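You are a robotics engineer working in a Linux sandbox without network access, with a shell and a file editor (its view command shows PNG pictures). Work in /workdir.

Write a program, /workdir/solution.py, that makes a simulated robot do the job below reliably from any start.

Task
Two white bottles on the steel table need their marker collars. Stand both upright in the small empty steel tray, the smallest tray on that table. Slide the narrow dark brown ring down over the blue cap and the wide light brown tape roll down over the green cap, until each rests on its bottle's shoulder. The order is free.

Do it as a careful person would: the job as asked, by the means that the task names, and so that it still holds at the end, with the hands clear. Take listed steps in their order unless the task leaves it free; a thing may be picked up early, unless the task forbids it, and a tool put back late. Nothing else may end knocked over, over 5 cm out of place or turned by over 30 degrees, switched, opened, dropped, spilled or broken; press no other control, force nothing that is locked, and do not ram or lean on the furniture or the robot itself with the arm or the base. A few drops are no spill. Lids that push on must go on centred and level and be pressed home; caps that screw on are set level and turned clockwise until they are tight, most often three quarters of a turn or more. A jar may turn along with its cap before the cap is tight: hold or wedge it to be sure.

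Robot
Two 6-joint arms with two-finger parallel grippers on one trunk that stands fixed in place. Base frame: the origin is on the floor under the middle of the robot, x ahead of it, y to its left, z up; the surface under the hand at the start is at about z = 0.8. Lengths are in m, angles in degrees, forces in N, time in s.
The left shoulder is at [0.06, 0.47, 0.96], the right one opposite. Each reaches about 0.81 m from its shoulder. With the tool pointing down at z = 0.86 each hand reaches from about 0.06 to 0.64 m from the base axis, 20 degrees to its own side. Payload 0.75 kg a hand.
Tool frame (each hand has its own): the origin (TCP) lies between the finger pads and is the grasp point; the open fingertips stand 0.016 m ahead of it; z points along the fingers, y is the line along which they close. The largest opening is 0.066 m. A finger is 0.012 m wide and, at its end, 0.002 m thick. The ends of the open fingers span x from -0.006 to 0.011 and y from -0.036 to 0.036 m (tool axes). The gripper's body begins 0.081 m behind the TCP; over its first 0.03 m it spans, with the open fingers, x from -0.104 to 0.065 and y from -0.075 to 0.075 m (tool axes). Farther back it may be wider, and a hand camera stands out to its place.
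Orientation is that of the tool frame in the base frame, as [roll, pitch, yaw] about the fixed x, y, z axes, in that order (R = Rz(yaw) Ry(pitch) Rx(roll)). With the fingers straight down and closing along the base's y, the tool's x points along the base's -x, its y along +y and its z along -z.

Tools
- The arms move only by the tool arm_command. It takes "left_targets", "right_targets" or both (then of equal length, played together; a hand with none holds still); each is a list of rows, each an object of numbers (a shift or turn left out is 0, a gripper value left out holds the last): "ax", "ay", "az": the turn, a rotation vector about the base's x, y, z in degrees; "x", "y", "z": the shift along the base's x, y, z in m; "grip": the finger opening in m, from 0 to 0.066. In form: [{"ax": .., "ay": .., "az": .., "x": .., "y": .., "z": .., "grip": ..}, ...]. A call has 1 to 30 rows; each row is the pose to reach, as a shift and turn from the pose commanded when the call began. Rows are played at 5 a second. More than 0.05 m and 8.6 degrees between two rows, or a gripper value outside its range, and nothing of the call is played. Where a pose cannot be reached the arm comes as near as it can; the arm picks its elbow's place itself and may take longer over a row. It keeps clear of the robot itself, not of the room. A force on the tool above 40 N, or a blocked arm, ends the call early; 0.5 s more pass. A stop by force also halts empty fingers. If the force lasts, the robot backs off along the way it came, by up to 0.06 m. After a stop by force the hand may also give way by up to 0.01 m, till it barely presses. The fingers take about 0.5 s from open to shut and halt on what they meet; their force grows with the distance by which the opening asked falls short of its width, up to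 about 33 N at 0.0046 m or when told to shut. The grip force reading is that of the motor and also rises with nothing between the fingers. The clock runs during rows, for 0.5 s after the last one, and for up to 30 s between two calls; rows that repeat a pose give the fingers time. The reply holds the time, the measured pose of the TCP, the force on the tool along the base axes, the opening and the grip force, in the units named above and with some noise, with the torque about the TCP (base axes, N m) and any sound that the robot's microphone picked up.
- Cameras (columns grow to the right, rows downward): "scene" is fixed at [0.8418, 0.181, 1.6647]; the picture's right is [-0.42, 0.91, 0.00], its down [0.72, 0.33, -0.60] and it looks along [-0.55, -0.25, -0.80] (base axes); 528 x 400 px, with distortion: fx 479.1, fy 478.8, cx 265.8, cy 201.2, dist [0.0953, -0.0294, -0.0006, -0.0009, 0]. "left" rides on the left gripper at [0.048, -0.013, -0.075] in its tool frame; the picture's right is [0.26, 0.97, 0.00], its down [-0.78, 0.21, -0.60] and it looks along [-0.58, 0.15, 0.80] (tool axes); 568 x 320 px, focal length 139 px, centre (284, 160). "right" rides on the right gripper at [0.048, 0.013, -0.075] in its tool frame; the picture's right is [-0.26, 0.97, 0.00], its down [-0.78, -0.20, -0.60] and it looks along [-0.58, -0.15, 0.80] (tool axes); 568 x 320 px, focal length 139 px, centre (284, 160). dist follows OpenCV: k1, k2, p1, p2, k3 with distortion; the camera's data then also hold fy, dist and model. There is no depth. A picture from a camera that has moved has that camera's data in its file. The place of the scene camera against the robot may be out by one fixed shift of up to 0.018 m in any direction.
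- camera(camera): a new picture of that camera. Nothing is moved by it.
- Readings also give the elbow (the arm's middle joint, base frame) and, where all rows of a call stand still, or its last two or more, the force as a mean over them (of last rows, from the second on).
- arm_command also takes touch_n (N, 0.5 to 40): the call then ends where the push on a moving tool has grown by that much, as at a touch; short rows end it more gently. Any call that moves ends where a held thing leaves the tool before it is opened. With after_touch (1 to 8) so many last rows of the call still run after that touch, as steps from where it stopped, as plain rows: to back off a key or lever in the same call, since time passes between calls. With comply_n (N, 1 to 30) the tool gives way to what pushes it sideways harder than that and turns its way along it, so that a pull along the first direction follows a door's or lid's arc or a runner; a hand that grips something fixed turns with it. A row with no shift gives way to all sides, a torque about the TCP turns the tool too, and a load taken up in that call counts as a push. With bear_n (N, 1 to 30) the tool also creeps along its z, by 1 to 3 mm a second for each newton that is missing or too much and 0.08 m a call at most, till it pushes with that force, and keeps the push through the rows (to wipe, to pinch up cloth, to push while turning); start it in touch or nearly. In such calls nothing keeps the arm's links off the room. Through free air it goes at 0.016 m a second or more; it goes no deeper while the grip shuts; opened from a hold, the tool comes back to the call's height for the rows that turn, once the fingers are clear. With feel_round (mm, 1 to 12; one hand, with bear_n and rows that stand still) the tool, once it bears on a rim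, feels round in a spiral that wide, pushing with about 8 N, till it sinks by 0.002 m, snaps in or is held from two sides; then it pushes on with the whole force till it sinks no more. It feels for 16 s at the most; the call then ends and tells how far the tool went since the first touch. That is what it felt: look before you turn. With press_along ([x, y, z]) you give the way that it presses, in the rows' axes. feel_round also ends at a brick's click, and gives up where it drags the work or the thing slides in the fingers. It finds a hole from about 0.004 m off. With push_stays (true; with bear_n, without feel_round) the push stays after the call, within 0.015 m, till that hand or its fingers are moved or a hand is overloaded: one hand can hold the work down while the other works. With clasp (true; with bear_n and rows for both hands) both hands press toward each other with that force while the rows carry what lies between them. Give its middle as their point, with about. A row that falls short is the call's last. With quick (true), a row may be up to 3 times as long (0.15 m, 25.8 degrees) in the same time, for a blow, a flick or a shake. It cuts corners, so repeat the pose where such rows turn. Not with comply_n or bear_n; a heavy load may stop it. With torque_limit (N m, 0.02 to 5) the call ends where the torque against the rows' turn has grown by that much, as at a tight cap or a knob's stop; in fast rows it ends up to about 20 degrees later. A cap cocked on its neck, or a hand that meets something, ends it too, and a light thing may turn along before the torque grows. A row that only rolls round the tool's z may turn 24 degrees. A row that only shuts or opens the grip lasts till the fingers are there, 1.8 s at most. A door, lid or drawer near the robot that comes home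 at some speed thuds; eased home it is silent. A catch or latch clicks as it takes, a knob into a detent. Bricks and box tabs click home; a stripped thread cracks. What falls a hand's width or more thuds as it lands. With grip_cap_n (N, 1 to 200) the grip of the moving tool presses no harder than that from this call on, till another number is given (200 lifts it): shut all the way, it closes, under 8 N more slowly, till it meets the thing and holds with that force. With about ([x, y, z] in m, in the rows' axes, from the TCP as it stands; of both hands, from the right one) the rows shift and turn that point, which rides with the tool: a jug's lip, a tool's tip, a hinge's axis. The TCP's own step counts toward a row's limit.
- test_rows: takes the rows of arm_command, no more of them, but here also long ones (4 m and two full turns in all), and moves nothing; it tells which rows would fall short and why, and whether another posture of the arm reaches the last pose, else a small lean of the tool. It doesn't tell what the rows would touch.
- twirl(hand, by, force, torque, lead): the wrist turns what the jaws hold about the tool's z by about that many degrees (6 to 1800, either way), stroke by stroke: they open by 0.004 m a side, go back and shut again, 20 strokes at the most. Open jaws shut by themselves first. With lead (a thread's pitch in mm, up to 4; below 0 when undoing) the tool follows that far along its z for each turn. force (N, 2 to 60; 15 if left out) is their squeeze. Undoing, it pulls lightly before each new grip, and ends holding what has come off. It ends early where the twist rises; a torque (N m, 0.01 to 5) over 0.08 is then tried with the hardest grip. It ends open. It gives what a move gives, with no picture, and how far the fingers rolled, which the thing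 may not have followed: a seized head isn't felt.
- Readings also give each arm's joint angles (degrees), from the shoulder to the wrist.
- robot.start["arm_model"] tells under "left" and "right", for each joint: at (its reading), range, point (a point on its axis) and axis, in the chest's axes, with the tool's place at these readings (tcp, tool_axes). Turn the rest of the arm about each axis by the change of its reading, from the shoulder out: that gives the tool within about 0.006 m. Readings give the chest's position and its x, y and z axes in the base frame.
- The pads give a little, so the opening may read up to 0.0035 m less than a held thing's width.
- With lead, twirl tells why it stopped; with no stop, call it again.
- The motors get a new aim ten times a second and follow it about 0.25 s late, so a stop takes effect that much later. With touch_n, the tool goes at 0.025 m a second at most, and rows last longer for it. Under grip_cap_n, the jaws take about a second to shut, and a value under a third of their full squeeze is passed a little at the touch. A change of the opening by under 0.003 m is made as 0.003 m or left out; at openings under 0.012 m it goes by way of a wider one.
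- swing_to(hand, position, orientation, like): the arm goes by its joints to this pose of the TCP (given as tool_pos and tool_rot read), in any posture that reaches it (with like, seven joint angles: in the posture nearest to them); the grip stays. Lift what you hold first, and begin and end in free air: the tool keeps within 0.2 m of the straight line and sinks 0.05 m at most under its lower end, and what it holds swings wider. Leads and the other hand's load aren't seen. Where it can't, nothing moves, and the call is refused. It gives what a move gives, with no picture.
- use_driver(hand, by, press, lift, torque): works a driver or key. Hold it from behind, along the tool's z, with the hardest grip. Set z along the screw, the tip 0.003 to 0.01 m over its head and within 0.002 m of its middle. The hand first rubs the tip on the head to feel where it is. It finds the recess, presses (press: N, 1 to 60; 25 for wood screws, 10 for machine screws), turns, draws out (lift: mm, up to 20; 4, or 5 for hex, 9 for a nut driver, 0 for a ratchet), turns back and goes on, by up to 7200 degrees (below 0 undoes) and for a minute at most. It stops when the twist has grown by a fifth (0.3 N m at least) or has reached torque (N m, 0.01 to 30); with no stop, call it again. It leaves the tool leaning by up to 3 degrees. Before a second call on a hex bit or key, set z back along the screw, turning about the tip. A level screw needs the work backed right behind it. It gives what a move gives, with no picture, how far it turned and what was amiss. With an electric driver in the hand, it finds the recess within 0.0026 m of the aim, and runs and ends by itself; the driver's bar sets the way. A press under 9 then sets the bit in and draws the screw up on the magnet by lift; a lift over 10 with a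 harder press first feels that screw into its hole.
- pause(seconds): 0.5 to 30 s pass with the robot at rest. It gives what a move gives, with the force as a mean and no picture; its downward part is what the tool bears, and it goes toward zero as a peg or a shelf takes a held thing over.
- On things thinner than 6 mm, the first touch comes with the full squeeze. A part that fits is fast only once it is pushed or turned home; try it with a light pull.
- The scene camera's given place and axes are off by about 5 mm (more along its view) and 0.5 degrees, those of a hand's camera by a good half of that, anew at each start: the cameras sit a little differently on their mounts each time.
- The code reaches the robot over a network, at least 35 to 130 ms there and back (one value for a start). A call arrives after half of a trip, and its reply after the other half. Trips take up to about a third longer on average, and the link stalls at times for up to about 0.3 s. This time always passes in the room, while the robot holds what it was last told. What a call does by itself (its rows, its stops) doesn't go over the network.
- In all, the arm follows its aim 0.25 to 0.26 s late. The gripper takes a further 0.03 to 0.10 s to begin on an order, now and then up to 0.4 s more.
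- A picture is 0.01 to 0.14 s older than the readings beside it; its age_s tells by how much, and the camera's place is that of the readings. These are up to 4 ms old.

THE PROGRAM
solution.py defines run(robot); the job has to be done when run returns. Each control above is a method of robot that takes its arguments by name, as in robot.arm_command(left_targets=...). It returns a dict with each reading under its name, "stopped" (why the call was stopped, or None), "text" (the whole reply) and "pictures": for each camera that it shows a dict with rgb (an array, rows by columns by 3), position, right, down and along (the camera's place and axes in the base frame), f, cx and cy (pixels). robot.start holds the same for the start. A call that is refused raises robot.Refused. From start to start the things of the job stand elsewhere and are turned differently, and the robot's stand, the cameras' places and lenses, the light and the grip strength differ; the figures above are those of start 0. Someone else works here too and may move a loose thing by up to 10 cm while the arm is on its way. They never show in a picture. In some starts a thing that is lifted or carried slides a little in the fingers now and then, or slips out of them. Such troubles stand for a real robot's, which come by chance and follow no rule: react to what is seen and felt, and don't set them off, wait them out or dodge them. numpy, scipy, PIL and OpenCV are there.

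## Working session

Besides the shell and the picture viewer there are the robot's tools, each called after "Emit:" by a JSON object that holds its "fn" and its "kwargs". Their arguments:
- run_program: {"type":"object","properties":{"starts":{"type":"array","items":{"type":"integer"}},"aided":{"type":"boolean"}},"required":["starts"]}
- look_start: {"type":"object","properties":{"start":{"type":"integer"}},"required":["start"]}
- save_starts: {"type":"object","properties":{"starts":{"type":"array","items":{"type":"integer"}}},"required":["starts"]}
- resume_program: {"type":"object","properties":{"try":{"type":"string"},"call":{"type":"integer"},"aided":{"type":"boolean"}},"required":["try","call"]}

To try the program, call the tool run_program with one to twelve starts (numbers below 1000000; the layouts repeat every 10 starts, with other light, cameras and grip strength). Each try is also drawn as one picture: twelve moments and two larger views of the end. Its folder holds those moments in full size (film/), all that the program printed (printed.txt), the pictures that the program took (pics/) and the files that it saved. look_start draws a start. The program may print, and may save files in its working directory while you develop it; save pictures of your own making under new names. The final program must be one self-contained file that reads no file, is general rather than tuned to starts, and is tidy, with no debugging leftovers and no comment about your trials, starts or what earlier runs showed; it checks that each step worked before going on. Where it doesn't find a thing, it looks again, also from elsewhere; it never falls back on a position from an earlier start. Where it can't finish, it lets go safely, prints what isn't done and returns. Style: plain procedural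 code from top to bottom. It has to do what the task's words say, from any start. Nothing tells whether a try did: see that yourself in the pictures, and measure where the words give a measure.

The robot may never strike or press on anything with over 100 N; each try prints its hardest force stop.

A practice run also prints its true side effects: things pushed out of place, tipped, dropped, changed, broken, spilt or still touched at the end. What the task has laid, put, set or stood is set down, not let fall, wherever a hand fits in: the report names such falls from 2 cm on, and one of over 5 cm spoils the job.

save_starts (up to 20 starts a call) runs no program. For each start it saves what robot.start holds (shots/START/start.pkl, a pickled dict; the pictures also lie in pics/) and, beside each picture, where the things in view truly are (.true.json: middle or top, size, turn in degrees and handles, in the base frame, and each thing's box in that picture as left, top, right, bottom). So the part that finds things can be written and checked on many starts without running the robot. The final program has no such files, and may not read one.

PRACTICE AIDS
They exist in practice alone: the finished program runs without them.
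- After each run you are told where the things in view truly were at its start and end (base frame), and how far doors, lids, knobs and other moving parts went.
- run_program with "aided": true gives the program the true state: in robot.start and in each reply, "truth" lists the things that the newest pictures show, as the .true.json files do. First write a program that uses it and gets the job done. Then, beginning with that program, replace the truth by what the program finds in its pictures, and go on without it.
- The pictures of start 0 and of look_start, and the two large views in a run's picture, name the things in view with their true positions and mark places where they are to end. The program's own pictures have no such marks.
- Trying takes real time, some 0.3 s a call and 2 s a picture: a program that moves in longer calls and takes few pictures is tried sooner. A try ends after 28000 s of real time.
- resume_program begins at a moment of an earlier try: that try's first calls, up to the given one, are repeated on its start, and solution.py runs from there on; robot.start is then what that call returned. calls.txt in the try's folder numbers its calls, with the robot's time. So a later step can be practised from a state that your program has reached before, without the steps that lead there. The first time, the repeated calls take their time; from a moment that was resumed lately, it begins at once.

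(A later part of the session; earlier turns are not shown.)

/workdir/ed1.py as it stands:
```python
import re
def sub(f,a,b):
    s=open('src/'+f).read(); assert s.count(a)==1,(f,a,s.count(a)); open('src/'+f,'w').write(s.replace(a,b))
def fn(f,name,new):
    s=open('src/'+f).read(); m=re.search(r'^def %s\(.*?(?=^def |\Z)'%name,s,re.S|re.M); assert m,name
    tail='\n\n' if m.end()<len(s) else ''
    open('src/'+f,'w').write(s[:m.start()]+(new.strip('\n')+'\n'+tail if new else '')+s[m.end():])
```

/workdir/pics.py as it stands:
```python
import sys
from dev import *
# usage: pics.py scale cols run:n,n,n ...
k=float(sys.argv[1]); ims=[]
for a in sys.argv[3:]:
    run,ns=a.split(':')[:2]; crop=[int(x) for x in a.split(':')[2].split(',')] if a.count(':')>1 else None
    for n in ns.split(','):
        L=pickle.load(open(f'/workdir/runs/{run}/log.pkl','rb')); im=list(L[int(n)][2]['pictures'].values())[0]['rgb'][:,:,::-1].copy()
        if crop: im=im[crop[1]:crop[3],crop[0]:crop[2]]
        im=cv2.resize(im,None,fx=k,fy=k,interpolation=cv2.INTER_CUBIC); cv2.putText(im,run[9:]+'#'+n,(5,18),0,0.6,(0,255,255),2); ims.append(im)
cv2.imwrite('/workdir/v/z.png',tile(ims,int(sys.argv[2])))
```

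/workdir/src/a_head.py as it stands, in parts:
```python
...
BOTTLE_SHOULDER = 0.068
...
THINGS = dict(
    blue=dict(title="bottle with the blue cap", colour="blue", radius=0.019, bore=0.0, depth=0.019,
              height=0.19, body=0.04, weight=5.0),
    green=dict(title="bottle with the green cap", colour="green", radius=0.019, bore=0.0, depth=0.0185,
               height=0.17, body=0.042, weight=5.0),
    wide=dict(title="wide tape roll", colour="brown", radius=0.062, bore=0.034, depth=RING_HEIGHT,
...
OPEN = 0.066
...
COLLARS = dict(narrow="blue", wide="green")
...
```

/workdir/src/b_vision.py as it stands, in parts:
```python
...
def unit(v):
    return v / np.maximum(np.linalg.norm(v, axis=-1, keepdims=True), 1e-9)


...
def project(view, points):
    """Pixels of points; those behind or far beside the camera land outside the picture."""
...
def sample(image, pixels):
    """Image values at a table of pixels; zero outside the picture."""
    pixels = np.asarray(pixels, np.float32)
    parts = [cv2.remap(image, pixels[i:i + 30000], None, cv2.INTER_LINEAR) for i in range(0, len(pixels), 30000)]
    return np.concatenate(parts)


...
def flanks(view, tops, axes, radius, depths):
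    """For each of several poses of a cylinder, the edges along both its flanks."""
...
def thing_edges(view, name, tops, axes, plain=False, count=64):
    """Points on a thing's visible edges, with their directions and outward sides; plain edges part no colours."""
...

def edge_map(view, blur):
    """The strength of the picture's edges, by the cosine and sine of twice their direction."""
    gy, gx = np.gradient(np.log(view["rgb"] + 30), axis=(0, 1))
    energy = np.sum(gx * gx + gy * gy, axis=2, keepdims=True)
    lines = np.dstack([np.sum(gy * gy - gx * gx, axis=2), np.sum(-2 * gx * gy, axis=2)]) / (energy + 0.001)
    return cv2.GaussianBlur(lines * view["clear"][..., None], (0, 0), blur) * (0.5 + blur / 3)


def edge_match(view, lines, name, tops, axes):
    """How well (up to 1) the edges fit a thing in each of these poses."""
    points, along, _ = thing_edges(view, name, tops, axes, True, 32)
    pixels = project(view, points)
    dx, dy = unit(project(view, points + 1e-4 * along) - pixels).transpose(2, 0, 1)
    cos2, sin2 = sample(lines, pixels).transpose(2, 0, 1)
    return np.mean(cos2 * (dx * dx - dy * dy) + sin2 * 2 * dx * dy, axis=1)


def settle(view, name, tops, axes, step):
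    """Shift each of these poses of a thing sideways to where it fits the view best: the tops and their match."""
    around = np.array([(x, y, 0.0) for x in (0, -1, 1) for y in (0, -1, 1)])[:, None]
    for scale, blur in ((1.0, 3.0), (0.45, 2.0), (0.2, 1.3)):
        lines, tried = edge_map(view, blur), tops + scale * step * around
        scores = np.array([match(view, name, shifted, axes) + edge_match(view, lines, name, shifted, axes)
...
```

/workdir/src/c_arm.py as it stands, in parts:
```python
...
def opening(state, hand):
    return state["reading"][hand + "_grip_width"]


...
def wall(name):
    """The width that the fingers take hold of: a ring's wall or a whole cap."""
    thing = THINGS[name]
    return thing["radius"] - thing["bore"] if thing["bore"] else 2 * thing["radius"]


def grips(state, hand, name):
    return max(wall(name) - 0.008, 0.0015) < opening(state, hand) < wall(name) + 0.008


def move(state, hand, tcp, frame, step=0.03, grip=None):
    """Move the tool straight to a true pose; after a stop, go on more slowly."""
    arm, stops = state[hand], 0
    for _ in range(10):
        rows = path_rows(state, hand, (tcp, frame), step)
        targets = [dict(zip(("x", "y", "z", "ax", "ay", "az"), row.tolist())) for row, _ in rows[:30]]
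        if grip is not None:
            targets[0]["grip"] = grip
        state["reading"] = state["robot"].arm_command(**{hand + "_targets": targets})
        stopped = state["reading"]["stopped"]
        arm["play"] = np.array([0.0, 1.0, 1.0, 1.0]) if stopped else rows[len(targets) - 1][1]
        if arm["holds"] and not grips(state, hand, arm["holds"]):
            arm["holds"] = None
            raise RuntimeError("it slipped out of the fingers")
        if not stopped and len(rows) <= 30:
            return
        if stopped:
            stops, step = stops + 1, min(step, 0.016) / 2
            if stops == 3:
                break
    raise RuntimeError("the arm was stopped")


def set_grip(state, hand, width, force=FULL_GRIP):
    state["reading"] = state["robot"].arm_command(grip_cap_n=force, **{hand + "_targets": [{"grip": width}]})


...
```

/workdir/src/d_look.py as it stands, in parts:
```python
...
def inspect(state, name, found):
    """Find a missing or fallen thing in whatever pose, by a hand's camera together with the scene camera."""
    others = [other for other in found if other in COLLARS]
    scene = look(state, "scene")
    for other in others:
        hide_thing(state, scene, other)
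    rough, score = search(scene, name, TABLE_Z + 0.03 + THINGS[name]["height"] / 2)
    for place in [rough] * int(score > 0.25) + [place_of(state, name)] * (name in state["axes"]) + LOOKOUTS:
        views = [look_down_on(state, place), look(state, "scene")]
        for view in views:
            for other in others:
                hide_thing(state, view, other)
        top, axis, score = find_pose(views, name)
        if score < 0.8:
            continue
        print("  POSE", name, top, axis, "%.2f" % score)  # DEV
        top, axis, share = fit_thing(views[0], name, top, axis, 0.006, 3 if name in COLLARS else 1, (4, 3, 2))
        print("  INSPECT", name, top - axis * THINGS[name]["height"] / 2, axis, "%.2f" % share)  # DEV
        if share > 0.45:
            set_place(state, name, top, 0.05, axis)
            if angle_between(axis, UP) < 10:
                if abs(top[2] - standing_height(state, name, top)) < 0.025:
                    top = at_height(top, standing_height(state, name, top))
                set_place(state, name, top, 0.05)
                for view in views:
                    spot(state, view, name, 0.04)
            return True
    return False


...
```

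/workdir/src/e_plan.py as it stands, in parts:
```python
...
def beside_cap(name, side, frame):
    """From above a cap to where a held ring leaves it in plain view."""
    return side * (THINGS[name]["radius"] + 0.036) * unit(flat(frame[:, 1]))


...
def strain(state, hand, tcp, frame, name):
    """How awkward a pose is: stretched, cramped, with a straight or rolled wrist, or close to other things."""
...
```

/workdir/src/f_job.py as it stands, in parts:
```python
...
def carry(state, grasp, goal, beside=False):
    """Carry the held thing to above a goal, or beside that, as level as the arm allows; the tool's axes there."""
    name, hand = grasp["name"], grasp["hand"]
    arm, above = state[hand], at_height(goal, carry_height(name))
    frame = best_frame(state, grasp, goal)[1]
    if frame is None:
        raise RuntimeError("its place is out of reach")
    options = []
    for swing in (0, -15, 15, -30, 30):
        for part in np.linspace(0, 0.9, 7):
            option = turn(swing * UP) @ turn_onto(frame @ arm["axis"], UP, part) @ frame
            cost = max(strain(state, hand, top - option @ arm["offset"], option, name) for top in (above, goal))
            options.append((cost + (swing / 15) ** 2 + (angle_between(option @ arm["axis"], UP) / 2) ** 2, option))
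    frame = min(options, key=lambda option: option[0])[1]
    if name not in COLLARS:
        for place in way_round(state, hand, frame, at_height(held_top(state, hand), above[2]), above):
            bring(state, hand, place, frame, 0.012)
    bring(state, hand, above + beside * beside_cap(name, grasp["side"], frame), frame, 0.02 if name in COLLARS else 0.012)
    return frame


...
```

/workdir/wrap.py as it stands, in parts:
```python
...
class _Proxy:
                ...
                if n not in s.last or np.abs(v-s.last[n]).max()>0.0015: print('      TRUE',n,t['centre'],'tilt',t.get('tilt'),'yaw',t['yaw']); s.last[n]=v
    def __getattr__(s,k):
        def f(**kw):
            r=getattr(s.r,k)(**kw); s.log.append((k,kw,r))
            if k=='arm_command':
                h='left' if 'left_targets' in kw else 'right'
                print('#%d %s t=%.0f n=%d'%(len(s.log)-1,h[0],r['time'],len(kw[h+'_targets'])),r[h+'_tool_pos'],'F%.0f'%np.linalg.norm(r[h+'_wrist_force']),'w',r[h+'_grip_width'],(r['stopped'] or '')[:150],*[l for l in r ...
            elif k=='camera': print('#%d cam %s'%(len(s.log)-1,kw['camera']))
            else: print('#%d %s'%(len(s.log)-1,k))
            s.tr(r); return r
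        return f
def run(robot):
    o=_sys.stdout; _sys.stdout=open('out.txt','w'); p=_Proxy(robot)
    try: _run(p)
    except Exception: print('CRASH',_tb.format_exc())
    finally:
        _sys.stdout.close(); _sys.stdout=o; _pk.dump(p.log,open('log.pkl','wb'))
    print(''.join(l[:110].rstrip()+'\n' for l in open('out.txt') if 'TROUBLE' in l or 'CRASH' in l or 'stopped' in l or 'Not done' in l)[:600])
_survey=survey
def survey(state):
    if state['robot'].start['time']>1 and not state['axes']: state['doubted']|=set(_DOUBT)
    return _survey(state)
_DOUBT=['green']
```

```bash
cd /workdir && cat > sh.sh <<'E'
#!/bin/bash
grep -v '^The \|^While' /workdir/runs/$1/out.txt | sed -E 's/stopped in row ([0-9]+) .*force on the tool.*/FSTOP\1/; s/stopped in row ([0-9]+) .*left the tool.*/LEFT\1/; s/ yaw [-0-9.]+//; s/ +/ /g; s/\[ /[/g; s/ \]/]/g; s/,//g; s/([0-9])\.([0-9]{3})[0-9]/\1.\2/g; s/\b0\././g' | awk '/^#[0-9]+ cam/{printf " |%s",$1; next} /^ /{printf "%s", $0; next} {printf "\n%s",$0}'; echo
E
./sh.sh 014_start1 | sed -E 's/ spot scene [a-z]+ \[[^]]*\] [.0-9]+ [.0-9]+ [0-9]+//g' | cut -c1-220 | head -100
```

```text
 TRUE blue [.414 .379 .895] tilt 0 TRUE narrow [.253 .389 .824] tilt 0 TRUE green [.371 .007 .841] tilt 90 TRUE wide [.243 .133 .824] tilt 0
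#1 l t=21 n=2 [.250 .469 1.129] F11 w .066  |#2
#3 r t=22 n=2 [.249 -.469 1.132] F5 w .066  |#4 |#5 tray scene [.547 .141] 99.0 .73 |#6
#7 l t=26 n=9 [.367 .145 1.106] F20 w .066  TRUE tray [.536 .136 .821] tilt 0 |#8
#9 l t=28 n=10 [.249 .465 1.132] F12 w .066  |#10 POSE green [.357 .08 .821] [-. -.991 -.131] 2.81 INSPECT green [.356 .163 .836] [.005 -.991 -.133] 1.00
ROUND ['blue' 'green' 'narrow' 'tray' 'wide'] ['green' 'blue']
PLAN green left 0 15 23.9 [.281 . .97]
#11 l t=39 n=15 [.367 .111 1.074] F23 w .066 
#12 l t=40 n=6 [.366 .107 .909] F7 w .066  |#13 follow green [.363 .076 .84] [.01 -.992 -.129] 1.50 .99
#14 l t=42 n=3 [.368 .094 .879] F13 w .066  |#15 follow green [.365 .076 .841] [.011 -.995 -.1] 1.51 .99
#16 l t=43 n=3 [.364 .087 .847] F7 w .066  |#17 follow green [.367 .076 .842] [.032 -.996 -.088] 1.44 .96
#18 l t=46 n=1 [.363 .087 .845] F6 w .037 
#19 l t=48 n=5 [.371 .092 .894] F12 w .036  TRUE green [.374 .013 .866] tilt 71 |#20
#21 l t=49 n=4 [.365 .116 .921] F19 w .036  TRUE green [.363 .044 .877] tilt 58 |#22
#23 l t=51 n=5 [.367 .145 .952] F18 w .036  TRUE green [.362 .089 .889] tilt 38 |#24
#25 l t=53 n=4 [.365 .177 .975] F12 w .033  TRUE green [.359 .162 .886] tilt 2 |#26
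#27 l t=55 n=4 [.367 .210 .99] F4 w .012 LEFT4 TRUE green [.356 .166 .885] tilt 0
TROUBLE green it slipped out of the fingers
#28 l t=56 n=3 [.372 .214 1.040] F10 w .0 
#29 l t=57 n=2 [.370 .215 1.073] F8 w .0 
#30 l t=61 n=17 [.248 .467 1.134] F11 w .066  |#31 tray scene [.547 .141] 101.0 .73 |#32
#33 l t=65 n=10 [.336 .118 1.107] F21 w .066  |#34
#35 l t=67 n=10 [.249 .465 1.131] F11 w .066  |#36 POSE green [.351 .172 .975] [-.293 -.246 .924] 1.77 INSPECT green [.375 .193 .896] [-.293 -.242 .925] .84
ROUND ['blue' 'green' 'narrow' 'tray' 'wide'] ['green' 'blue']
PLAN green left 0 40 1.0 None
#37 l t=71 n=9 [.302 .155 1.072] F16 w .066 
#38 l t=72 n=2 [.303 .151 1.031] F7 w .066  |#39 follow green [.354 .175 .967] [-.293 -.24 .926] 1.33 .93
#40 l t=74 n=4 [.335 .169 .988] F7 w .066  |#41 follow green [.361 .176 .964] [-.258 -.269 .928] 1.29 .62
#42 l t=75 n=4 [.360 .176 .958] F8 w .066  |#43 follow green [.362 .174 .967] [-.228 -.284 .931] 1.26 .46
#44 l t=78 n=1 [.362 .175 .958] F5 w .043  TRUE green [.355 .17 .885] tilt 0
#45 l t=80 n=4 [.381 .190 .968] F5 w .031 LEFT4 TRUE green [.356 .173 .886] tilt 2
#46 l t=81 n=3 [.388 .191 .968] F11 w .031  TRUE green [.36 .173 .886] tilt 3 |#47
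#48 l t=82 n=4 [.413 .216 .961] F13 w .030  TRUE green [.372 .183 .89] tilt 13 |#49
#50 l t=83 n=1 [.413 .216 .961] F10 w .029 
#51 l t=85 n=4 [.411 .216 1.016] F16 w .029  TRUE green [.374 .188 .946] tilt 10
TROUBLE green it slipped out of the fingers
#52 l t=86 n=3 [.383 .203 1.056] F15 w .029  TRUE green [.347 .178 .985] tilt 8
#53 l t=88 n=8 [.249 .471 1.138] F9 w .065  TRUE green [.355 .167 .885] tilt 0 TRUE wide [.237 .129 .824] tilt 0 |#54 tray scene [.548 .142] 100.0 .73 |#55
#56 l t=91 n=8 [.377 .214 1.112] F19 w .065  |#57
#58 l t=93 n=8 [.249 .465 1.131] F12 w .065  |#59 POSE green [.347 .179 .976] [-.023 .129 .991] 1.70 INSPECT green [.35 .165 .888] [-.023 .125 .992] 1.00 spot left green [.349 .173 .968] .98 1.00 1
ROUND ['blue' 'green' 'narrow' 'tray' 'wide'] ['green' 'blue']
PLAN green left 0 40 1.1 None
#60 l t=100 n=14 [.335 .226 1.070] F12 w .065 
#61 l t=100 n=2 [.336 .224 1.042] F7 w .065  |#62 spot left green [.353 .167 .971] .98 .97 3
#63 l t=102 n=4 [.347 .197 1.000] F8 w .065  |#64 spot left green [.359 .171 .969] .98 1.00 4
#65 l t=103 n=4 [.354 .172 .963] F7 w .065  |#66 spot left green [.361 .17 .969] .98 1.00 4
#67 l t=105 n=1 [.355 .172 .963] F6 w .036 
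#68 l t=107 n=5 [.356 .171 1.027] F15 w .036  TRUE green [.357 .165 .95] tilt 1 |#69 held green slid [-2. . -.] 1 [.363 .169 1.036] tilt 2 .78
#70 l t=111 n=16 [.515 .068 1.018] F28 w .036  TRUE green [.515 .061 .944] tilt 1 |#71 held green slid [1. . -.] 0 [.523 .066 1.031] tilt 1 .77 |#72 tray scene [.548 .142] 99.0 .53
#73 l t=113 n=5 [.516 .070 .973] F5 w .036  TRUE green [.515 .062 .899] tilt 1
#74 l t=114 n=3 [.518 .068 .963] F14 w .037  TRUE green [.517 .059 .889] tilt 1 |#75 held green slid [2. -1. -1.] 1 [.524 .066 .975] tilt 1 .76
#76 l t=116 n=1 [.518 .068 .963] F4 w .065 
#77 l t=118 n=6 [.486 .097 1.014] F20 w .065  |#78 spot left green [.524 .065 .973] .98 1.00 4
#79 l t=120 n=3 [.463 .116 1.062] F12 w .065 
#80 l t=122 n=11 [.245 .463 1.134] F9 w .065  |#81 tray scene [.548 .144] 100.0 .71
ROUND ['blue' 'green' 'narrow' 'tray' 'wide'] ['blue' 'wide']
PLAN blue left 0 20 .0 None
#82 l t=125 n=7 [.393 .390 1.058] F6 w .065  |#83 spot left blue [.42 .384 .989] .98 1.00 1
#84 l t=126 n=3 [.404 .384 1.018] F8 w .065  |#85 spot left blue [.421 .384 .99] .98 .95 2
#86 l t=128 n=4 [.410 .381 .981] F8 w .065  |#87 spot left blue [.421 .383 .991] .98 .92 3
#88 l t=129 n=1 [.409 .381 .980] F4 w .037 
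#89 l t=131 n=4 [.412 .380 1.047] F15 w .037  TRUE blue [.418 .378 .962] tilt 1 |#90 held blue slid [-3. . -2.] 1 [.424 .383 1.059] tilt 1 .86
#91 l t=135 n=16 [.486 .205 1.038] F25 w .037  TRUE blue [.488 .198 .952] tilt 1 |#92 held blue slid [-. -. .] 0 [.498 .205 1.049] tilt 1 .83 |#93 tray scene [.548 .141] 99.0 .54
#94 l t=137 n=5 [.487 .205 .994] F4 w .037  TRUE blue [.489 .198 .909] tilt 1
#95 l t=138 n=3 [.489 .203 .984] F17 w .037  TRUE blue [.491 .197 .899] tilt 1 |#96 held blue slid [. -1. -.] 2 [.5 .202 .996] tilt 1 .80
#97 l t=141 n=1 [.490 .203 .984] F9 w .066 
#98 l t=142 n=6 [.474 .211 1.034] F9 w .066  |#99 spot left blue [.499 .203 .994] .98 .99 2
#100 l t=144 n=2 [.467 .216 1.073] F10 w .066 
#101 l t=146 n=9 [.243 .462 1.131] F12 w .066  |#102 tray scene [.546 .141] 100.0 .66
ROUND ['blue' 'green' 'narrow' 'tray' 'wide'] ['wide' 'narrow']
PLAN wide left 1 35 16.5 None
#103 l t=151 n=10 [.195 .098 1.069] F16 w .066 
#104 l t=153 n=5 [.199 .092 .920] F7 w .061  |#105 spot left wide [.248 .131 .85] .91 .79 2
#106 l t=154 n=4 [.224 .091 .876] F7 w .061  |#107 spot left wide [.247 .131 .849] .87 .66 2
#108 l t=156 n=4 [.242 .091 .842] F5 w .061  |#109 spot left wide [.249 .13 .849] .78 .55 2
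#110 l t=157 n=1 [.246 .092 .842] F7 w .027  TRUE wide [.235 .13 .824] tilt 1
#111 l t=160 n=12 [.240 .086 1.052] F12 w .026  TRUE wide [.234 .126 1.035] tilt 5 |#112 held wide slid [5. . -3.] 4 [.242 .128 1.06] tilt 4 .71
#113 l t=164 n=17 [.563 .090 1.053] F34 w .026  TRUE wide [.601 .113 1.043] tilt 5 |#114 held wide slid [-1. -. -.] 3 [.61 .118 1.061] tilt 4 .72 spot left green [.524 .065 .966] .98 .98 1
#115 l t=166 n=7 [.551 .082 1.044] F37 w .026 FSTOP3 TRUE wide [.588 .106 1.025] tilt 3
#116 l t=167 n=12 [.547 .077 1.048] F37 w .026 FSTOP3 TRUE wide [.583 .101 1.03] tilt 4
#117 l t=168 n=22 [.543 .075 1.052] F27 w .026 FSTOP3 TRUE wide [.58 .098 1.035] tilt 4
TROUBLE wide the arm was stopped
#118 l t=169 n=2 [.545 .075 1.052] F17 w .026  TRUE wide [.582 .098 1.034] tilt 5
#119 l t=172 n=14 [.289 .014 1.057] F23 w .026  TRUE wide [.332 -.001 1.038] tilt 2 |#120 held wide slid [1. -1. .] 0 [.343 .001 1.065] tilt 2 .75 |#121 tray scene [.541 .141] 101.0 .67
#122 l t=178 n=21 [.284 .014 .852] F6 w .025  TRUE wide [.327 -.002 .832] tilt 5
#123 l t=179 n=3 [.286 .008 .846] F21 w .026  TRUE wide [.328 -.007 .827] tilt 3 |#124 held wide slid [-1. -. -.] 2 [.34 -.004 .855] tilt 4 .76
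#125 l t=182 n=1 [.286 .008 .846] F4 w .036  TRUE wide [.328 -.006 .824] tilt 0
#126 l t=183 n=6 [.292 .034 .895] F18 w .036  |#127 spot left wide [.34 -.004 .851] .96 .71 2
#128 l t=184 n=3 [.297 .052 .945] F10 w .036 
#129 l t=186 n=5 [.299 .055 1.072] F8 w .036 
#130 l t=190 n=18 [.243 .462 1.133] F10 w .065  |#131 tray scene [.546 .141] 100.0 .65 |#132
#133 l t=194 n=11 [.281 .090 1.103] F18 w .065  |#134
#135 l t=197 n=11 [.245 .461 1.132] F6 w .065  |#136 POSE wide [.338 -.005 .85] [. . 1.] 3.45 INSPECT wide [.337 -.005 .826] [-.029 .035 .999] .97 spot left wide [.336 -.004 .85] .93 .97 3
ROUND ['blue' 'green' 'narrow' 'tray' 'wide'] ['wide' 'narrow']
PLAN wide left 1 40 6.8 None
#137 l t=207 n=19 [.297 .067 1.072] F17 w .065 
#138 l t=209 n=6 [.295 .061 .923] F6 w .061  |#139 spot left wide [.34 -.002 .849] .98 .87 1
#140 l t=211 n=4 [.291 .033 .876] F13 w .061  |#141 spot left wide [.338 -.002 .849] .96 .78 1
#142 l t=212 n=4 [.287 .009 .844] F16 w .061  |#143 spot left wide [.338 -.002 .849] .92 .72 0
#144 l t=213 n=1 [.287 .008 .845] F15 w .028  TRUE wide [.33 -.002 .824] tilt 0
```

```bash
cd /workdir && python3 pics.py 1.2 2 014_start1:13,17,34,36
```

```text
(no output)
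```

View /workdir/v/z.png

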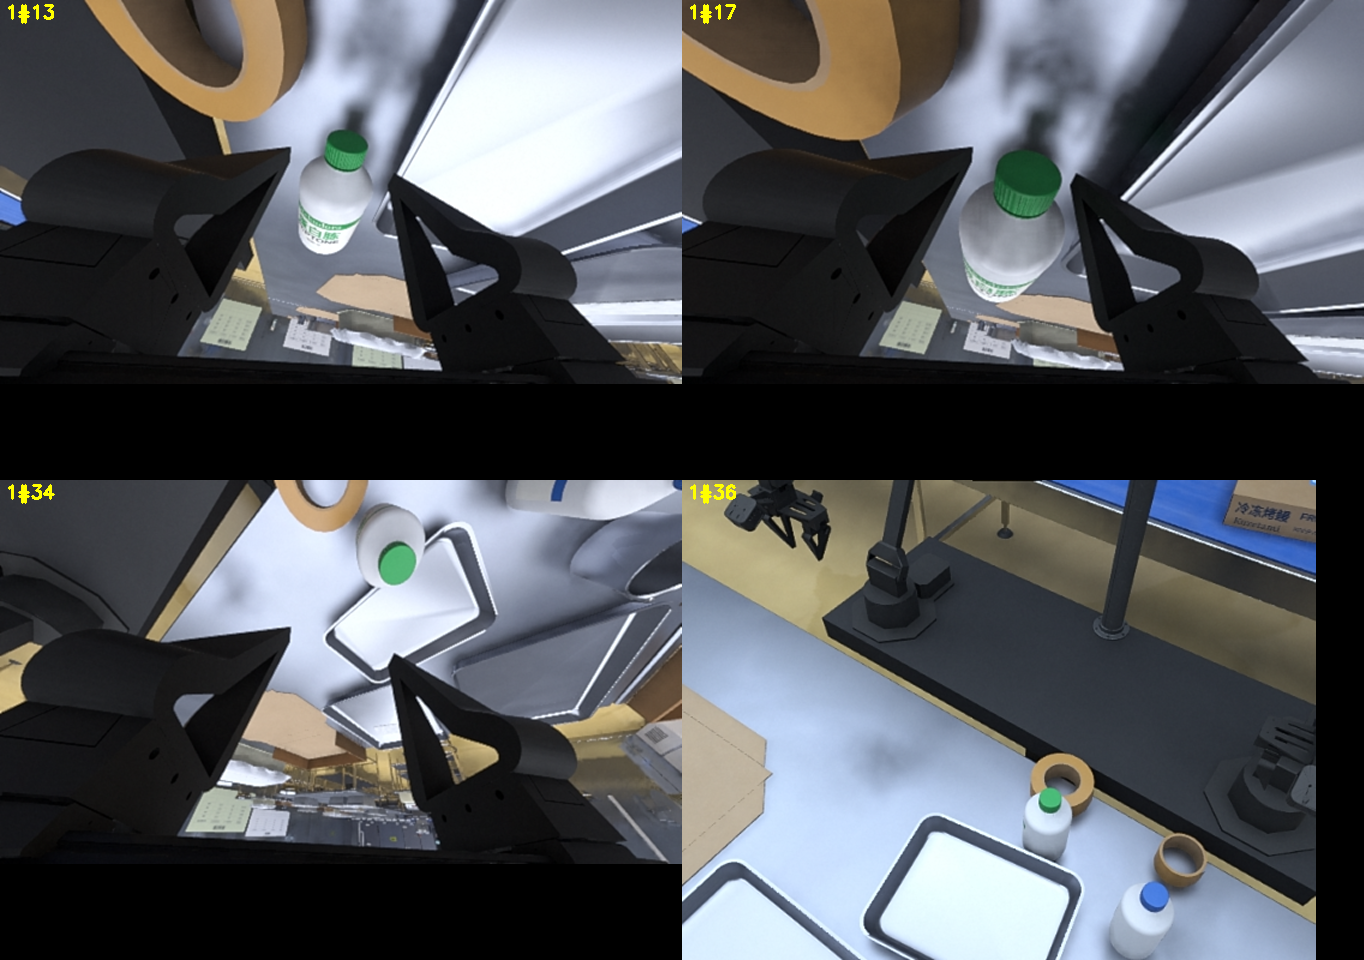

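```bash
cd /workdir && cat > e.py <<'E'
from ed1 import *
sub('b_vision.py','''def edge_map(view, blur):''','''def body_edges(view, name, tops, axes):
    """For each of several poses of a bottle, points along its flanks, shoulder and foot, with their directions."""
    radius, height = THINGS[name]["body"], THINGS[name]["height"]
    edges = [flanks(view, tops, axes, radius, np.linspace(BOTTLE_SHOULDER, height - 0.012, 10))[:2]]
    axes = axes[:, None]
    dome, foot = tops[:, None] - BOTTLE_SHOULDER * axes, tops[:, None] - (height - 0.002) * axes
    side = unit(np.cross(dome - view["position"] + 1e-6, axes))
    near = np.cross(side, axes) * np.sign(np.sum((view["position"] - foot) * axes, axis=2, keepdims=True))
    for middle, bulge, angles in ((dome, unit(np.cross(side, dome - view["position"])), np.r_[8:50:8, 132:175:8]),
                                  (foot, near, np.r_[15:170:15])):
        cos, sin = np.cos(np.radians(angles))[:, None], np.sin(np.radians(angles))[:, None]
        edges.append((middle + radius * (cos * side + sin * bulge), cos * bulge - sin * side))
    return [np.hstack(part) for part in zip(*edges)]


def edge_map(view, blur):''')
fn('b_vision.py','edge_match','''
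def edge_match(view, lines, name, tops, axes):
    """How well the edges fit a thing in each of these poses: up to 1, and as much again for a bottle's body."""
    parts = [thing_edges(view, name, tops, axes, name in COLLARS, 32)[:2]]
    if name not in COLLARS:
        parts.append(body_edges(view, name, tops, axes))
    score = 0.0
    for points, along in parts:
        pixels = project(view, points)
        dx, dy = unit(project(view, points + 1e-4 * along) - pixels).transpose(2, 0, 1)
        cos2, sin2 = sample(lines, pixels).transpose(2, 0, 1)
        score += np.mean(cos2 * (dx * dx - dy * dy) + sin2 * 2 * dx * dy, axis=1)
    return score
''')
sub('d_look.py','others = [other for other in found if other in COLLARS]','others = found & set(COLLARS) if name in COLLARS else ()')
sub('c_arm.py','return max(wall(name) - 0.008, 0.0015) < opening(state, hand) < wall(name) + 0.008','return 0.35 * wall(name) < opening(state, hand) < wall(name) + 0.01')
sub('c_arm.py','''        if arm["holds"] and not grips(state, hand, arm["holds"]):
            arm["holds"] = None
''','''        if arm["holds"] and not grips(state, hand, arm["holds"]):
            set_grip(state, hand, min(opening(state, hand) + 0.02, OPEN))
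            arm["holds"] = None
''')
sub('f_job.py','''            cost = max(strain(state, hand, top - option @ arm["offset"], option, name) for top in (above, goal))
''','''            tops = (goal, above, above + beside * beside_cap(name, grasp["side"], option))
            cost = max(strain(state, hand, top - option @ arm["offset"], option, name) for top in tops)
''')
s=open('wrap.py').read()
s=s.replace("""            r=getattr(s.r,k)(**kw); s.log""","""            r=s.sab(k,kw) or getattr(s.r,k)(**kw); s.log""")
s=s.replace("""    def __getattr__(s,k):""","""    def sab(s,k,kw):
        if not _SAB or k!='arm_command' or s.start['time']>1: return
        if 'plan' not in s.__dict__:
            g=np.random.default_rng(int(s.start['pictures']['scene']['rgb'].sum())+_SEED); s.plan={str(g.choice(c)):g.uniform(lo,hi) for c,lo,hi in _SAB}
        h='left' if 'left_targets' in kw else 'right'; n=_ST[0][h]['holds'] if _ST else None; rows=kw[h+'_targets']
        if n in s.plan and np.hypot(rows[-1].get('x',0),rows[-1].get('y',0))>0.06:
            if s.plan[n]>1: s.plan[n]-=1; return
            i=int(s.plan.pop(n)*len(rows)); rows=[dict(x) for x in (rows+[rows[-1]]*3)[:i+3]]; rows[i]['grip']=min(wall(n)+.02,.066)
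            s.r.arm_command(**{h+'_targets':rows}); print('SABOTAGE',n)
            return dict(s.r.arm_command(**{h+'_targets':[{'grip':0.0}]}),stopped='dropped')
    def __getattr__(s,k):""")
s=s.replace("""_pk.dump(p.log,open('log.pkl','wb'))""","""_pk.dump(p.log,open('log.pkl','wb')); _pk.dump(_POSES,open('poses.pkl','wb')); _pk.dump(_STATES,open('states.pkl','wb'))""")
s=s.replace("""    return _survey(state)""","""    _ST[:]=[state]; f=_survey(state); _STATES.append((len(state['robot'].log),_cp.deepcopy({k:v for k,v in state.items() if k not in('robot','reading')}))); return f""")
s+='''import copy as _cp
_ST=[]; _POSES=[]; _STATES=[]; _fp=find_pose
def find_pose(views,name):
    p=_ST[0]['robot']; _POSES.append(dict(name=name,i=len(p.log),true=p.last.get(name),views=[dict(camera=v['camera'],position=v['position'],axes=v['axes'],clear=np.packbits(v['clear']>0),pic=[r['pictures'][v['camera']] for k,kw,r in p.log if kw.get('camera')==v['camera']][-1]) for v in views]))
    return _fp(views,name)
_SEED=0
_SAB=[(['green','blue'],0.1,0.9),(['wide','narrow'],0.3,1.8)]
'''
open('wrap.py','w').write(s)
E
python3 e.py && ./mk.sh
```

```text
1257 solution.py
```

Emit:
{"fn": "run_program", "kwargs": {"starts": [30,31,32,33,34,35,36,37], "aided": true}}

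```text
start 30: the program ran to its end; ended at 203 s after 151 calls; force stops 0; side effects: none; picture: runs/015_start30/film.png
truly, at the start (base frame, m): saline bottle middle [0.438, 0.214, 0.895], turned -86.0 degrees; steel tray top [0.5, -0.003, 0.804], turned -90.0 degrees; nearly spent tape roll middle [0.312, 0.203, 0.824], turned -70.0 degrees; peptone bottle middle [0.565, -0.229, 0.885], turned -85.0 degrees; spare tape roll middle [0.281, -0.219, 0.824], turned 37.0 degrees; steel freezing tray middle [0.5, -0.003, 0.821], turned -90.0 degrees
truly, at the end (base frame, m): saline bottle middle [0.466, 0.067, 0.899], turned -99.0 degrees; steel tray top [0.501, -0.003, 0.804], turned -90.0 degrees; nearly spent tape roll middle [0.466, 0.069, 0.967], turned -39.0 degrees; peptone bottle middle [0.464, -0.067, 0.889], turned -65.0 degrees; spare tape roll middle [0.463, -0.066, 0.954], turned -72.0 degrees
truly, parts that move: third carton left flap turns from 90 (shut) to 0 (open) degrees: -0 at the start, -0 to -0 on the way, -0 at the end; third carton front flap turns from 90 (shut) to 0 (open) degrees: 0 at the start, 0 to 0 on the way, 0 at the end
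TROUBLE blue it slipped out of the fingers
TROUBLE wide it is no longer where it was
TROUBLE wide it slipped out of the fingers

start 31: the program ran to its end; ended at 241 s after 171 calls; force stops 0; side effects: taper tape tipped; picture: runs/015_start31/film.png
truly, at the start (base frame, m): saline bottle middle [0.414, 0.379, 0.895], turned -87.0 degrees; steel tray top [0.536, 0.136, 0.804], turned 100.0 degrees; nearly spent tape roll middle [0.253, 0.389, 0.824], turned 84.0 degrees; peptone bottle middle [0.39, -0.173, 0.885], turned -79.0 degrees; spare tape roll middle [0.269, 0.083, 0.824], turned 100.0 degrees
truly, at the end (base frame, m): saline bottle middle [0.494, 0.204, 0.899], turned 155.0 degrees; steel tray top [0.536, 0.136, 0.804], turned 100.0 degrees; nearly spent tape roll middle [0.495, 0.207, 0.967], turned 144.0 degrees; peptone bottle middle [0.525, 0.053, 0.889], turned -42.0 degrees; spare tape roll middle [0.525, 0.055, 0.954], turned -174.0 degrees
truly, parts that move: third carton left flap turns from 90 (shut) to 0 (open) degrees: -0 at the start, -0 to -0 on the way, -0 at the end; second carton right flap turns from 90 (shut) to 0 (open) degrees: -0 at the start, -0 to -0 on the way, -0 at the end; second carton front flap turns from 90 (shut) to 0 (open) degrees: 0 at the start, 0 to 0 on the way, 0 at the end
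TROUBLE blue it slipped out of the fingers
TROUBLE wide it is no longer where it was
TROUBLE narrow it slipped out of the fingers

start 32: the program ran to its end; ended at 685 s after 350 calls; force stops 0; side effects: stock tape tipped; stock tape is still touched; stock tape was dropped, not set down; picture: runs/015_start32/film.png
truly, at the start (base frame, m): saline bottle middle [0.526, 0.084, 0.895], turned -88.0 degrees; steel tray top [0.611, -0.17, 0.804], turned -91.0 degrees; nearly spent tape roll middle [0.302, -0.12, 0.824], turned -158.0 degrees; peptone bottle middle [0.492, -0.535, 0.885], turned 68.0 degrees; spare tape roll middle [0.317, -0.446, 0.824], turned -74.0 degrees; third carton front flap middle [0.571, -0.641, 0.802], turned to 0.0 degrees (shut 90.0, open 0.0)
truly, at the end (base frame, m): saline bottle middle [0.581, -0.097, 0.899], turned -115.0 degrees; steel tray top [0.611, -0.17, 0.804], turned -91.0 degrees; nearly spent tape roll middle [0.579, -0.095, 0.967], turned -112.0 degrees; peptone bottle middle [0.576, -0.233, 0.889], turned -163.0 degrees; spare tape roll middle [0.234, -0.21, 0.854], turned -6.0 degrees
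truly, parts that move: third carton front flap turns from 90 (shut) to 0 (open) degrees: 0 at the start, 0 to 0.3 on the way, 0 at the end; third carton lid turns from 90 (shut) to 0 (open) degrees: -0 at the start, -0 to -0 on the way, -0 at the end; third carton left flap turns from 90 (shut) to 0 (open) degrees: -0 at the start, -0 to -0 on the way, -0 at the end; third carton right flap turns from 90 (shut) to 0 (open) degrees: -0 at the start, -0 to -0 on the way, -0 at the end
TROUBLE green it slipped out of the fingers
TROUBLE wide it slipped out of the fingers
TROUBLE wide no hand can take it
TROUBLE wide no hand can take it
TROUBLE narrow it is no longer where it was
TROUBLE wide no hand can take it
TROUBLE wide no hand can take it
TROUBLE wide no hand can take it
Not done: wide tape roll.

start 33: the program ran to its end; ended at 243 s after 175 calls; force stops 0; side effects: stock tape tipped; picture: runs/015_start33/film.png
truly, at the start (base frame, m): saline bottle middle [0.314, 0.367, 0.895], turned 6.0 degrees; steel tray top [0.528, 0.05, 0.804], turned 79.0 degrees; nearly spent tape roll middle [0.275, 0.165, 0.824], turned -49.0 degrees; peptone bottle middle [0.465, -0.266, 0.885], turned -12.0 degrees; spare tape roll middle [0.262, -0.059, 0.824], turned 9.0 degrees; steel freezing tray middle [0.528, 0.05, 0.821], turned 79.0 degrees
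truly, at the end (base frame, m): saline bottle middle [0.508, 0.134, 0.899], turned 39.0 degrees; steel tray top [0.528, 0.05, 0.804], turned 79.0 degrees; nearly spent tape roll middle [0.509, 0.136, 0.967], turned -3.0 degrees; peptone bottle middle [0.487, -0.012, 0.889], turned -45.0 degrees; spare tape roll middle [0.487, -0.013, 0.954], turned -134.0 degrees; steel cup middle [0.607, 0.462, 0.851], turned 5.0 degrees
truly, parts that move: third carton left flap turns from 90 (shut) to 0 (open) degrees: -0 at the start, -0 to -0 on the way, -0 at the end; third carton front flap turns from 90 (shut) to 0 (open) degrees: 0 at the start, 0 to 0 on the way, 0 at the end; third carton lid turns from 90 (shut) to 0 (open) degrees: -0 at the start, -0 to -0 on the way, -0 at the end
TROUBLE green it slipped out of the fingers
TROUBLE wide it slipped out of the fingers

start 34: the program ran to its end; ended at 293 s after 187 calls; force stops 0; side effects: reagent tipped; stock tape tipped; reagent was dropped, not set down; picture: runs/015_start34/film.png
truly, at the start (base frame, m): saline bottle middle [0.371, 0.382, 0.895], turned -111.0 degrees; steel tray top [0.527, 0.072, 0.804], turned 98.0 degrees; nearly spent tape roll middle [0.255, 0.164, 0.824], turned -10.0 degrees; peptone bottle middle [0.476, -0.256, 0.885], turned -148.0 degrees; spare tape roll middle [0.271, -0.064, 0.824], turned -80.0 degrees; steel freezing tray middle [0.527, 0.072, 0.821], turned 98.0 degrees
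truly, at the end (base frame, m): saline bottle middle [0.505, 0.119, 0.843], turned -167.0 degrees; steel tray top [0.525, 0.071, 0.804], turned 98.0 degrees; nearly spent tape roll middle [0.375, 0.367, 0.824], turned -88.0 degrees; peptone bottle middle [0.508, -0.037, 0.889], turned -111.0 degrees; spare tape roll middle [0.507, -0.038, 0.954], turned -56.0 degrees; steel cup middle [0.607, 0.433, 0.851], turned 5.0 degrees
truly, parts that move: third carton left flap turns from 90 (shut) to 0 (open) degrees: -0 at the start, -0 to -0 on the way, -0 at the end
TROUBLE blue it slipped out of the fingers
TROUBLE blue it is no longer where it was
TROUBLE blue it is no longer where it was
TROUBLE wide it slipped out of the fingers
TROUBLE blue no hand can take it
TROUBLE blue no hand can take it
TROUBLE blue no hand can take it
Not done: bottle with the blue cap, narrow ring.

start 35: the program ran to its end; ended at 169 s after 138 calls; force stops 0; side effects: none; picture: runs/015_start35/film.png
truly, at the start (base frame, m): saline bottle middle [0.294, 0.22, 0.895], turned 80.0 degrees; steel tray top [0.5, -0.071, 0.804], turned -90.0 degrees; nearly spent tape roll middle [0.284, 0.043, 0.824], turned 105.0 degrees; peptone bottle middle [0.416, -0.315, 0.885], turned 111.0 degrees; spare tape roll middle [0.269, -0.213, 0.824], turned 102.0 degrees; steel freezing tray middle [0.5, -0.071, 0.821], turned -90.0 degrees
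truly, at the end (base frame, m): saline bottle middle [0.453, -0.014, 0.899], turned 47.0 degrees; steel tray top [0.5, -0.071, 0.804], turned -90.0 degrees; nearly spent tape roll middle [0.45, -0.014, 0.967], turned -178.0 degrees; peptone bottle middle [0.465, -0.142, 0.889], turned 127.0 degrees; spare tape roll middle [0.465, -0.143, 0.954], turned 64.0 degrees
truly, parts that move: third carton left flap turns from 90 (shut) to 0 (open) degrees: -0 at the start, -0 to -0 on the way, -0 at the end; third carton front flap turns from 90 (shut) to 0 (open) degrees: 0 at the start, 0 to 0 on the way, 0 at the end
TROUBLE green it slipped out of the fingers
TROUBLE narrow it slipped out of the fingers

start 36: the program ran to its end; ended at 285 s after 160 calls; force stops 0; side effects: taper tape tipped; taper tape was dropped, not set down; picture: runs/015_start36/film.png
truly, at the start (base frame, m): saline bottle middle [0.307, 0.205, 0.895], turned 38.0 degrees; steel tray top [0.532, -0.065, 0.804], turned 80.0 degrees; nearly spent tape roll middle [0.262, 0.041, 0.824], turned 47.0 degrees; peptone bottle middle [0.474, -0.326, 0.885], turned 166.0 degrees; spare tape roll middle [0.275, -0.29, 0.824], turned 142.0 degrees; steel freezing tray middle [0.532, -0.065, 0.821], turned 80.0 degrees
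truly, at the end (base frame, m): saline bottle middle [0.513, 0.009, 0.899], turned 6.0 degrees; steel tray top [0.532, -0.065, 0.804], turned 80.0 degrees; nearly spent tape roll middle [0.446, -0.045, 0.849], turned -11.0 degrees; peptone bottle middle [0.486, -0.124, 0.889], turned -174.0 degrees; spare tape roll middle [0.487, -0.125, 0.954], turned 117.0 degrees; third carton front flap middle [0.521, -0.59, 0.802], turned to 0.0 degrees (shut 90.0, open 0.0)
truly, parts that move: third carton front flap turns from 90 (shut) to 0 (open) degrees: 0 at the start, 0 to 0 on the way, 0 at the end; third carton left flap turns from 90 (shut) to 0 (open) degrees: -0 at the start, -0 to -0 on the way, -0 at the end; third carton lid turns from 90 (shut) to 0 (open) degrees: -0 at the start, -0 to -0 on the way, -0 at the end
TROUBLE blue it slipped out of the fingers
TROUBLE narrow it slipped out of the fingers
TROUBLE narrow no hand can take it
TROUBLE narrow no hand can take it
TROUBLE narrow no hand can take it
TROUBLE narrow no hand can take it
TROUBLE narrow no hand can take it
Not done: narrow ring.

start 37: the program ran to its end; ended at 363 s after 218 calls; force stops 0; side effects: taper tape tipped; taper tape was dropped, not set down; picture: runs/015_start37/film.png
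truly, at the start (base frame, m): saline bottle middle [0.457, 0.167, 0.895], turned 147.0 degrees; steel tray top [0.5, -0.126, 0.804], turned -90.0 degrees; nearly spent tape roll middle [0.271, -0.058, 0.824], turned 63.0 degrees; peptone bottle middle [0.458, -0.486, 0.885], turned -10.0 degrees; spare tape roll middle [0.268, -0.225, 0.824], turned 113.0 degrees; steel freezing tray middle [0.5, -0.126, 0.821], turned -90.0 degrees
truly, at the end (base frame, m): saline bottle middle [0.485, -0.07, 0.899], turned 148.0 degrees; nearly spent tape roll middle [0.345, 0.073, 0.841], turned 84.0 degrees; peptone bottle middle [0.466, -0.194, 0.889], turned 27.0 degrees; spare tape roll middle [0.466, -0.194, 0.953], turned 4.0 degrees
truly, parts that move: third carton front flap turns from 90 (shut) to 0 (open) degrees: 0 at the start, 0 to 0 on the way, 0 at the end; third carton left flap turns from 90 (shut) to 0 (open) degrees: -0 at the start, -0 to -0 on the way, -0 at the end; third carton lid turns from 90 (shut) to 0 (open) degrees: -0 at the start, -0 to -0 on the way, -0 at the end
TROUBLE green it slipped out of the fingers
TROUBLE wide it is no longer where it was
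#91 r t=122 n=12 [0.3128, -0.3173, 0.9963] F4 w 0.0 stopped in row 9 (right hand): the held thing left the too
TROUBLE wide it slipped out of the fingers
#110 r t=147 n=12 [0.3625, -0.3458, 0.9135] F6 w 0.0 stopped in row 5 (right hand): the held thing left the to
TROUBLE wide it slipped out of the fingers
TROUBLE narrow it slipped out of the fingers
TROUBLE narrow no hand can take it
TROUBLE narrow no hand can take it
TROUBLE narrow no hand can take it
TROUBLE narrow no hand can take it
TROUBLE narrow no han
```

```bash
cd /workdir && cat > sab.sh <<'E'
#!/bin/bash
for r in "$@"; do echo "== $r"; python3 - runs/$r/out.txt <<'P'
import sys,re
last={}; prev=None
for l in open(sys.argv[1]):
    l=re.sub(r'\s+',' ',l).strip().replace('[ ','[').replace(' ]',']').replace(',',''); l=re.sub(r'\b0\.','.',l); w=l.split()
    if not w: continue
    if w[0]=='TRUE': last[w[1]]=' '.join(w[2:7])
    elif w[0]=='POSE': sc=w[-1]
    elif w[0]=='INSPECT':
        k=(w[1],last.get(w[1]))
        if k!=prev: print(' ',l,sc,'| true',last.get(w[1]))
        prev=k
    elif w[0]=='PLAN' and prev or w[0]=='CRASH' or w[0]=='TROUBLE' and 'no hand' not in l: print(l[:60]); prev=None
print('  end',{k:v for k,v in last.items() if not v.endswith((' 0',' 1',' 2',' 3'))})
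P
done
E
chmod +x sab.sh; ./sab.sh 015_start3{0,1,2,3,4,5,6,7}
```

```text
== 015_start30
TROUBLE blue it slipped out of the fingers
  INSPECT blue [.449 .208 .895] [-.002 .001 1.] .97 4.43 | true [.445 .203 .895] tilt 0
PLAN blue left 0 30 .4 None
TROUBLE wide it is no longer where it was
  INSPECT wide [.293 -.297 .826] [-.046 -.021 .999] .99 3.40 | true [.288 -.295 .824] tilt 0
PLAN wide right 1 30 2.5 None
TROUBLE wide it slipped out of the fingers
  INSPECT wide [.357 -.107 .855] [-.529 -.019 .849] 1.00 3.01 | true [.353 -.112 .853] tilt 32
PLAN wide right -1 45 22.9 None
  end {}
== 015_start31
TROUBLE blue it slipped out of the fingers
  INSPECT blue [.412 .443 .839] [-.088 .996 .002] .64 1.68 | true [.422 .453 .84] tilt 90
PLAN blue left 0 15 .5 None
TROUBLE wide it is no longer where it was
  INSPECT wide [.291 .011 .823] [-.021 .007 1.] .94 3.32 | true [.295 .003 .824] tilt 0
PLAN wide left 1 45 8.8 None
TROUBLE narrow it slipped out of the fingers
  INSPECT narrow [.752 .354 1.002] [.254 -.008 .967] .44 1.12 | true [.228 -.034 .824] tilt 180
PLAN narrow left -1 20 .7 None
  end {'narrow': '[.495 .206 .967] tilt 177'}
== 015_start32
TROUBLE green it slipped out of the fingers
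  INSPECT green [.426 -.677 .842] [-.964 -.264 -.013] .93 3.58 | true [.426 -.673 .841] tilt 90
PLAN green right 0 30 .5 None
TROUBLE wide it slipped out of the fingers
  INSPECT wide [.24 -.209 .853] [.194 .978 .079] .57 2.04 | true [.234 -.211 .855] tilt 85
PLAN narrow right 1 45 17.9 None
TROUBLE narrow it is no longer where it was
  INSPECT wide [.801 .338 .986] [-.021 -.031 .999] .24 .96 | true [.234 -.211 .855] tilt 85
  INSPECT narrow [.366 -.163 .82] [.002 -.015 1.] .37 3.33 | true [.358 -.165 .824] tilt 0
PLAN narrow right -1 45 14.2 None
  INSPECT wide [.782 .334 .985] [-.035 -.034 .999] .21 .93 | true [.234 -.211 .855] tilt 85
  end {'wide': '[.234 -.211 .855] tilt 85'}
== 015_start33
TROUBLE green it slipped out of the fingers
  INSPECT green [.428 -.271 .845] [-.342 -.94 .01] .97 4.07 | true [.424 -.266 .841] tilt 90
PLAN green right 0 40 3.3 None
TROUBLE wide it slipped out of the fingers
  INSPECT wide [.231 .014 .84] [.248 .048 .968] .97 3.15 | true [.232 .029 .841] tilt 163
PLAN wide right 1 20 18.7 [.396 -.21 .848]
  end {'wide': '[.487 -.013 .954] tilt 179'}
== 015_start34
TROUBLE blue it slipped out of the fingers
  INSPECT blue [.478 .124 .851] [-.087 -.988 .13] .51 1.41 | true [.472 .111 .843] tilt 90
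PLAN blue left 0 30 2.4 None
TROUBLE blue it is no longer where it was
  INSPECT blue [.477 .125 .851] [-.086 -.988 .13] .49 1.47 | true [.472 .111 .843] tilt 90
PLAN blue left 0 30 2.4 None
TROUBLE blue it is no longer where it was
  INSPECT blue [.478 .124 .851] [-.086 -.988 .13] .46 1.49 | true [.472 .111 .843] tilt 90
PLAN wide right 1 45 6.9 None
TROUBLE wide it slipped out of the fingers
  INSPECT blue [.515 .119 .841] [.174 -.985 -.001] .49 3.55 | true [.505 .119 .843] tilt 90
  INSPECT wide [.241 .149 .827] [-.015 .044 .999] .96 3.34 | true [.248 .151 .824] tilt 180
  INSPECT narrow [.369 .369 .825] [.004 .014 1.] .41 3.30 | true [.375 .367 .824] tilt 0
PLAN wide left -1 15 17.4 [.29 .03 .848]
  INSPECT blue [.51 .128 .842] [.174 -.985 -.001] .50 3.61 | true [.505 .119 .843] tilt 90
PLAN wide right -1 45 7.6 None
  INSPECT blue [.51 .126 .841] [.174 -.985 -.001] .49 1.56 | true [.505 .119 .843] tilt 90
  end {'blue': '[.505 .119 .843] tilt 90', 'wide': '[.507 -.037 .954] tilt 180'}
== 015_start35
TROUBLE green it slipped out of the fingers
  INSPECT green [.424 -.3 .885] [-.001 -.001 1.] 1.00 4.40 | true [.425 -.294 .885] tilt 0
PLAN green right 0 20 .0 None
TROUBLE narrow it slipped out of the fingers
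  INSPECT narrow [.399 .041 .857] [.309 -.01 .951] .63 2.36 | true [.393 .045 .864] tilt 18
PLAN narrow left 1 45 9.6 None
  end {}
== 015_start36
TROUBLE blue it slipped out of the fingers
  INSPECT blue [.324 .174 .898] [-.002 .002 1.] .99 4.06 | true [.33 .179 .895] tilt 0
PLAN blue left 0 45 3.6 None
TROUBLE narrow it slipped out of the fingers
  INSPECT narrow [.443 -.053 .847] [.638 -.168 .751] .66 1.39 | true [.446 -.045 .849] tilt 140
  end {'narrow': '[.446 -.045 .849] tilt 140'}
== 015_start37
TROUBLE green it slipped out of the fingers
  INSPECT green [.47 -.484 .885] [-.13 -.021 .991] 1.00 4.06 | true [.46 -.485 .886] tilt 3
PLAN green right 0 15 .0 None
TROUBLE wide it is no longer where it was
  INSPECT wide [.303 -.27 .827] [-.031 -.019 .999] .99 3.14 | true [.306 -.269 .824] tilt 0
PLAN wide right 1 15 .6 None
TROUBLE wide it slipped out of the fingers
  INSPECT wide [.327 -.312 .827] [-.044 -.007 .999] .99 3.12 | true [.327 -.312 .824] tilt 0
PLAN wide right 1 15 .1 None
TROUBLE wide it slipped out of the fingers
  INSPECT wide [.326 -.313 .826] [-.034 -.012 .999] .99 3.17 | true [.325 -.313 .824] tilt 0
PLAN narrow right 1 35 3.6 None
TROUBLE narrow it slipped out of the fingers
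  INSPECT narrow [.36 .08 .844] [-1. .02 .003] .74 2.85 | true [.345 .073 .841] tilt 90
PLAN wide right 1 15 .1 None
  INSPECT blue [.488 -.067 .897] [-.003 -.001 1.] .97 4.05 | true [.484 -.07 .899] tilt 1
  INSPECT narrow [.36 .081 .844] [-1. .012 .009] .74 2.86 | true [.345 .073 .841] tilt 90
  INSPECT blue [.488 -.067 .897] [-.002 -.001 1.] .97 4.04 | true [.484 -.07 .899] tilt 1
  INSPECT narrow [.36 .082 .844] [-1. .018 .009] .74 2.86 | true [.345 .073 .841] tilt 90
  INSPECT blue [.488 -.066 .897] [-.001 -.002 1.] .80 4.04 | true [.484 -.07 .899] tilt 1
  INSPECT narrow [.36 .081 .844] [-1. .015 .008] .74 2.88 | true [.345 .073 .841] tilt 90
  INSPECT blue [.488 -.067 .898] [-.002 -.002 1.] .81 3.99 | true [.484 -.07 .899] tilt 1
  end {'narrow': '[.345 .073 .841] tilt 90'}
```

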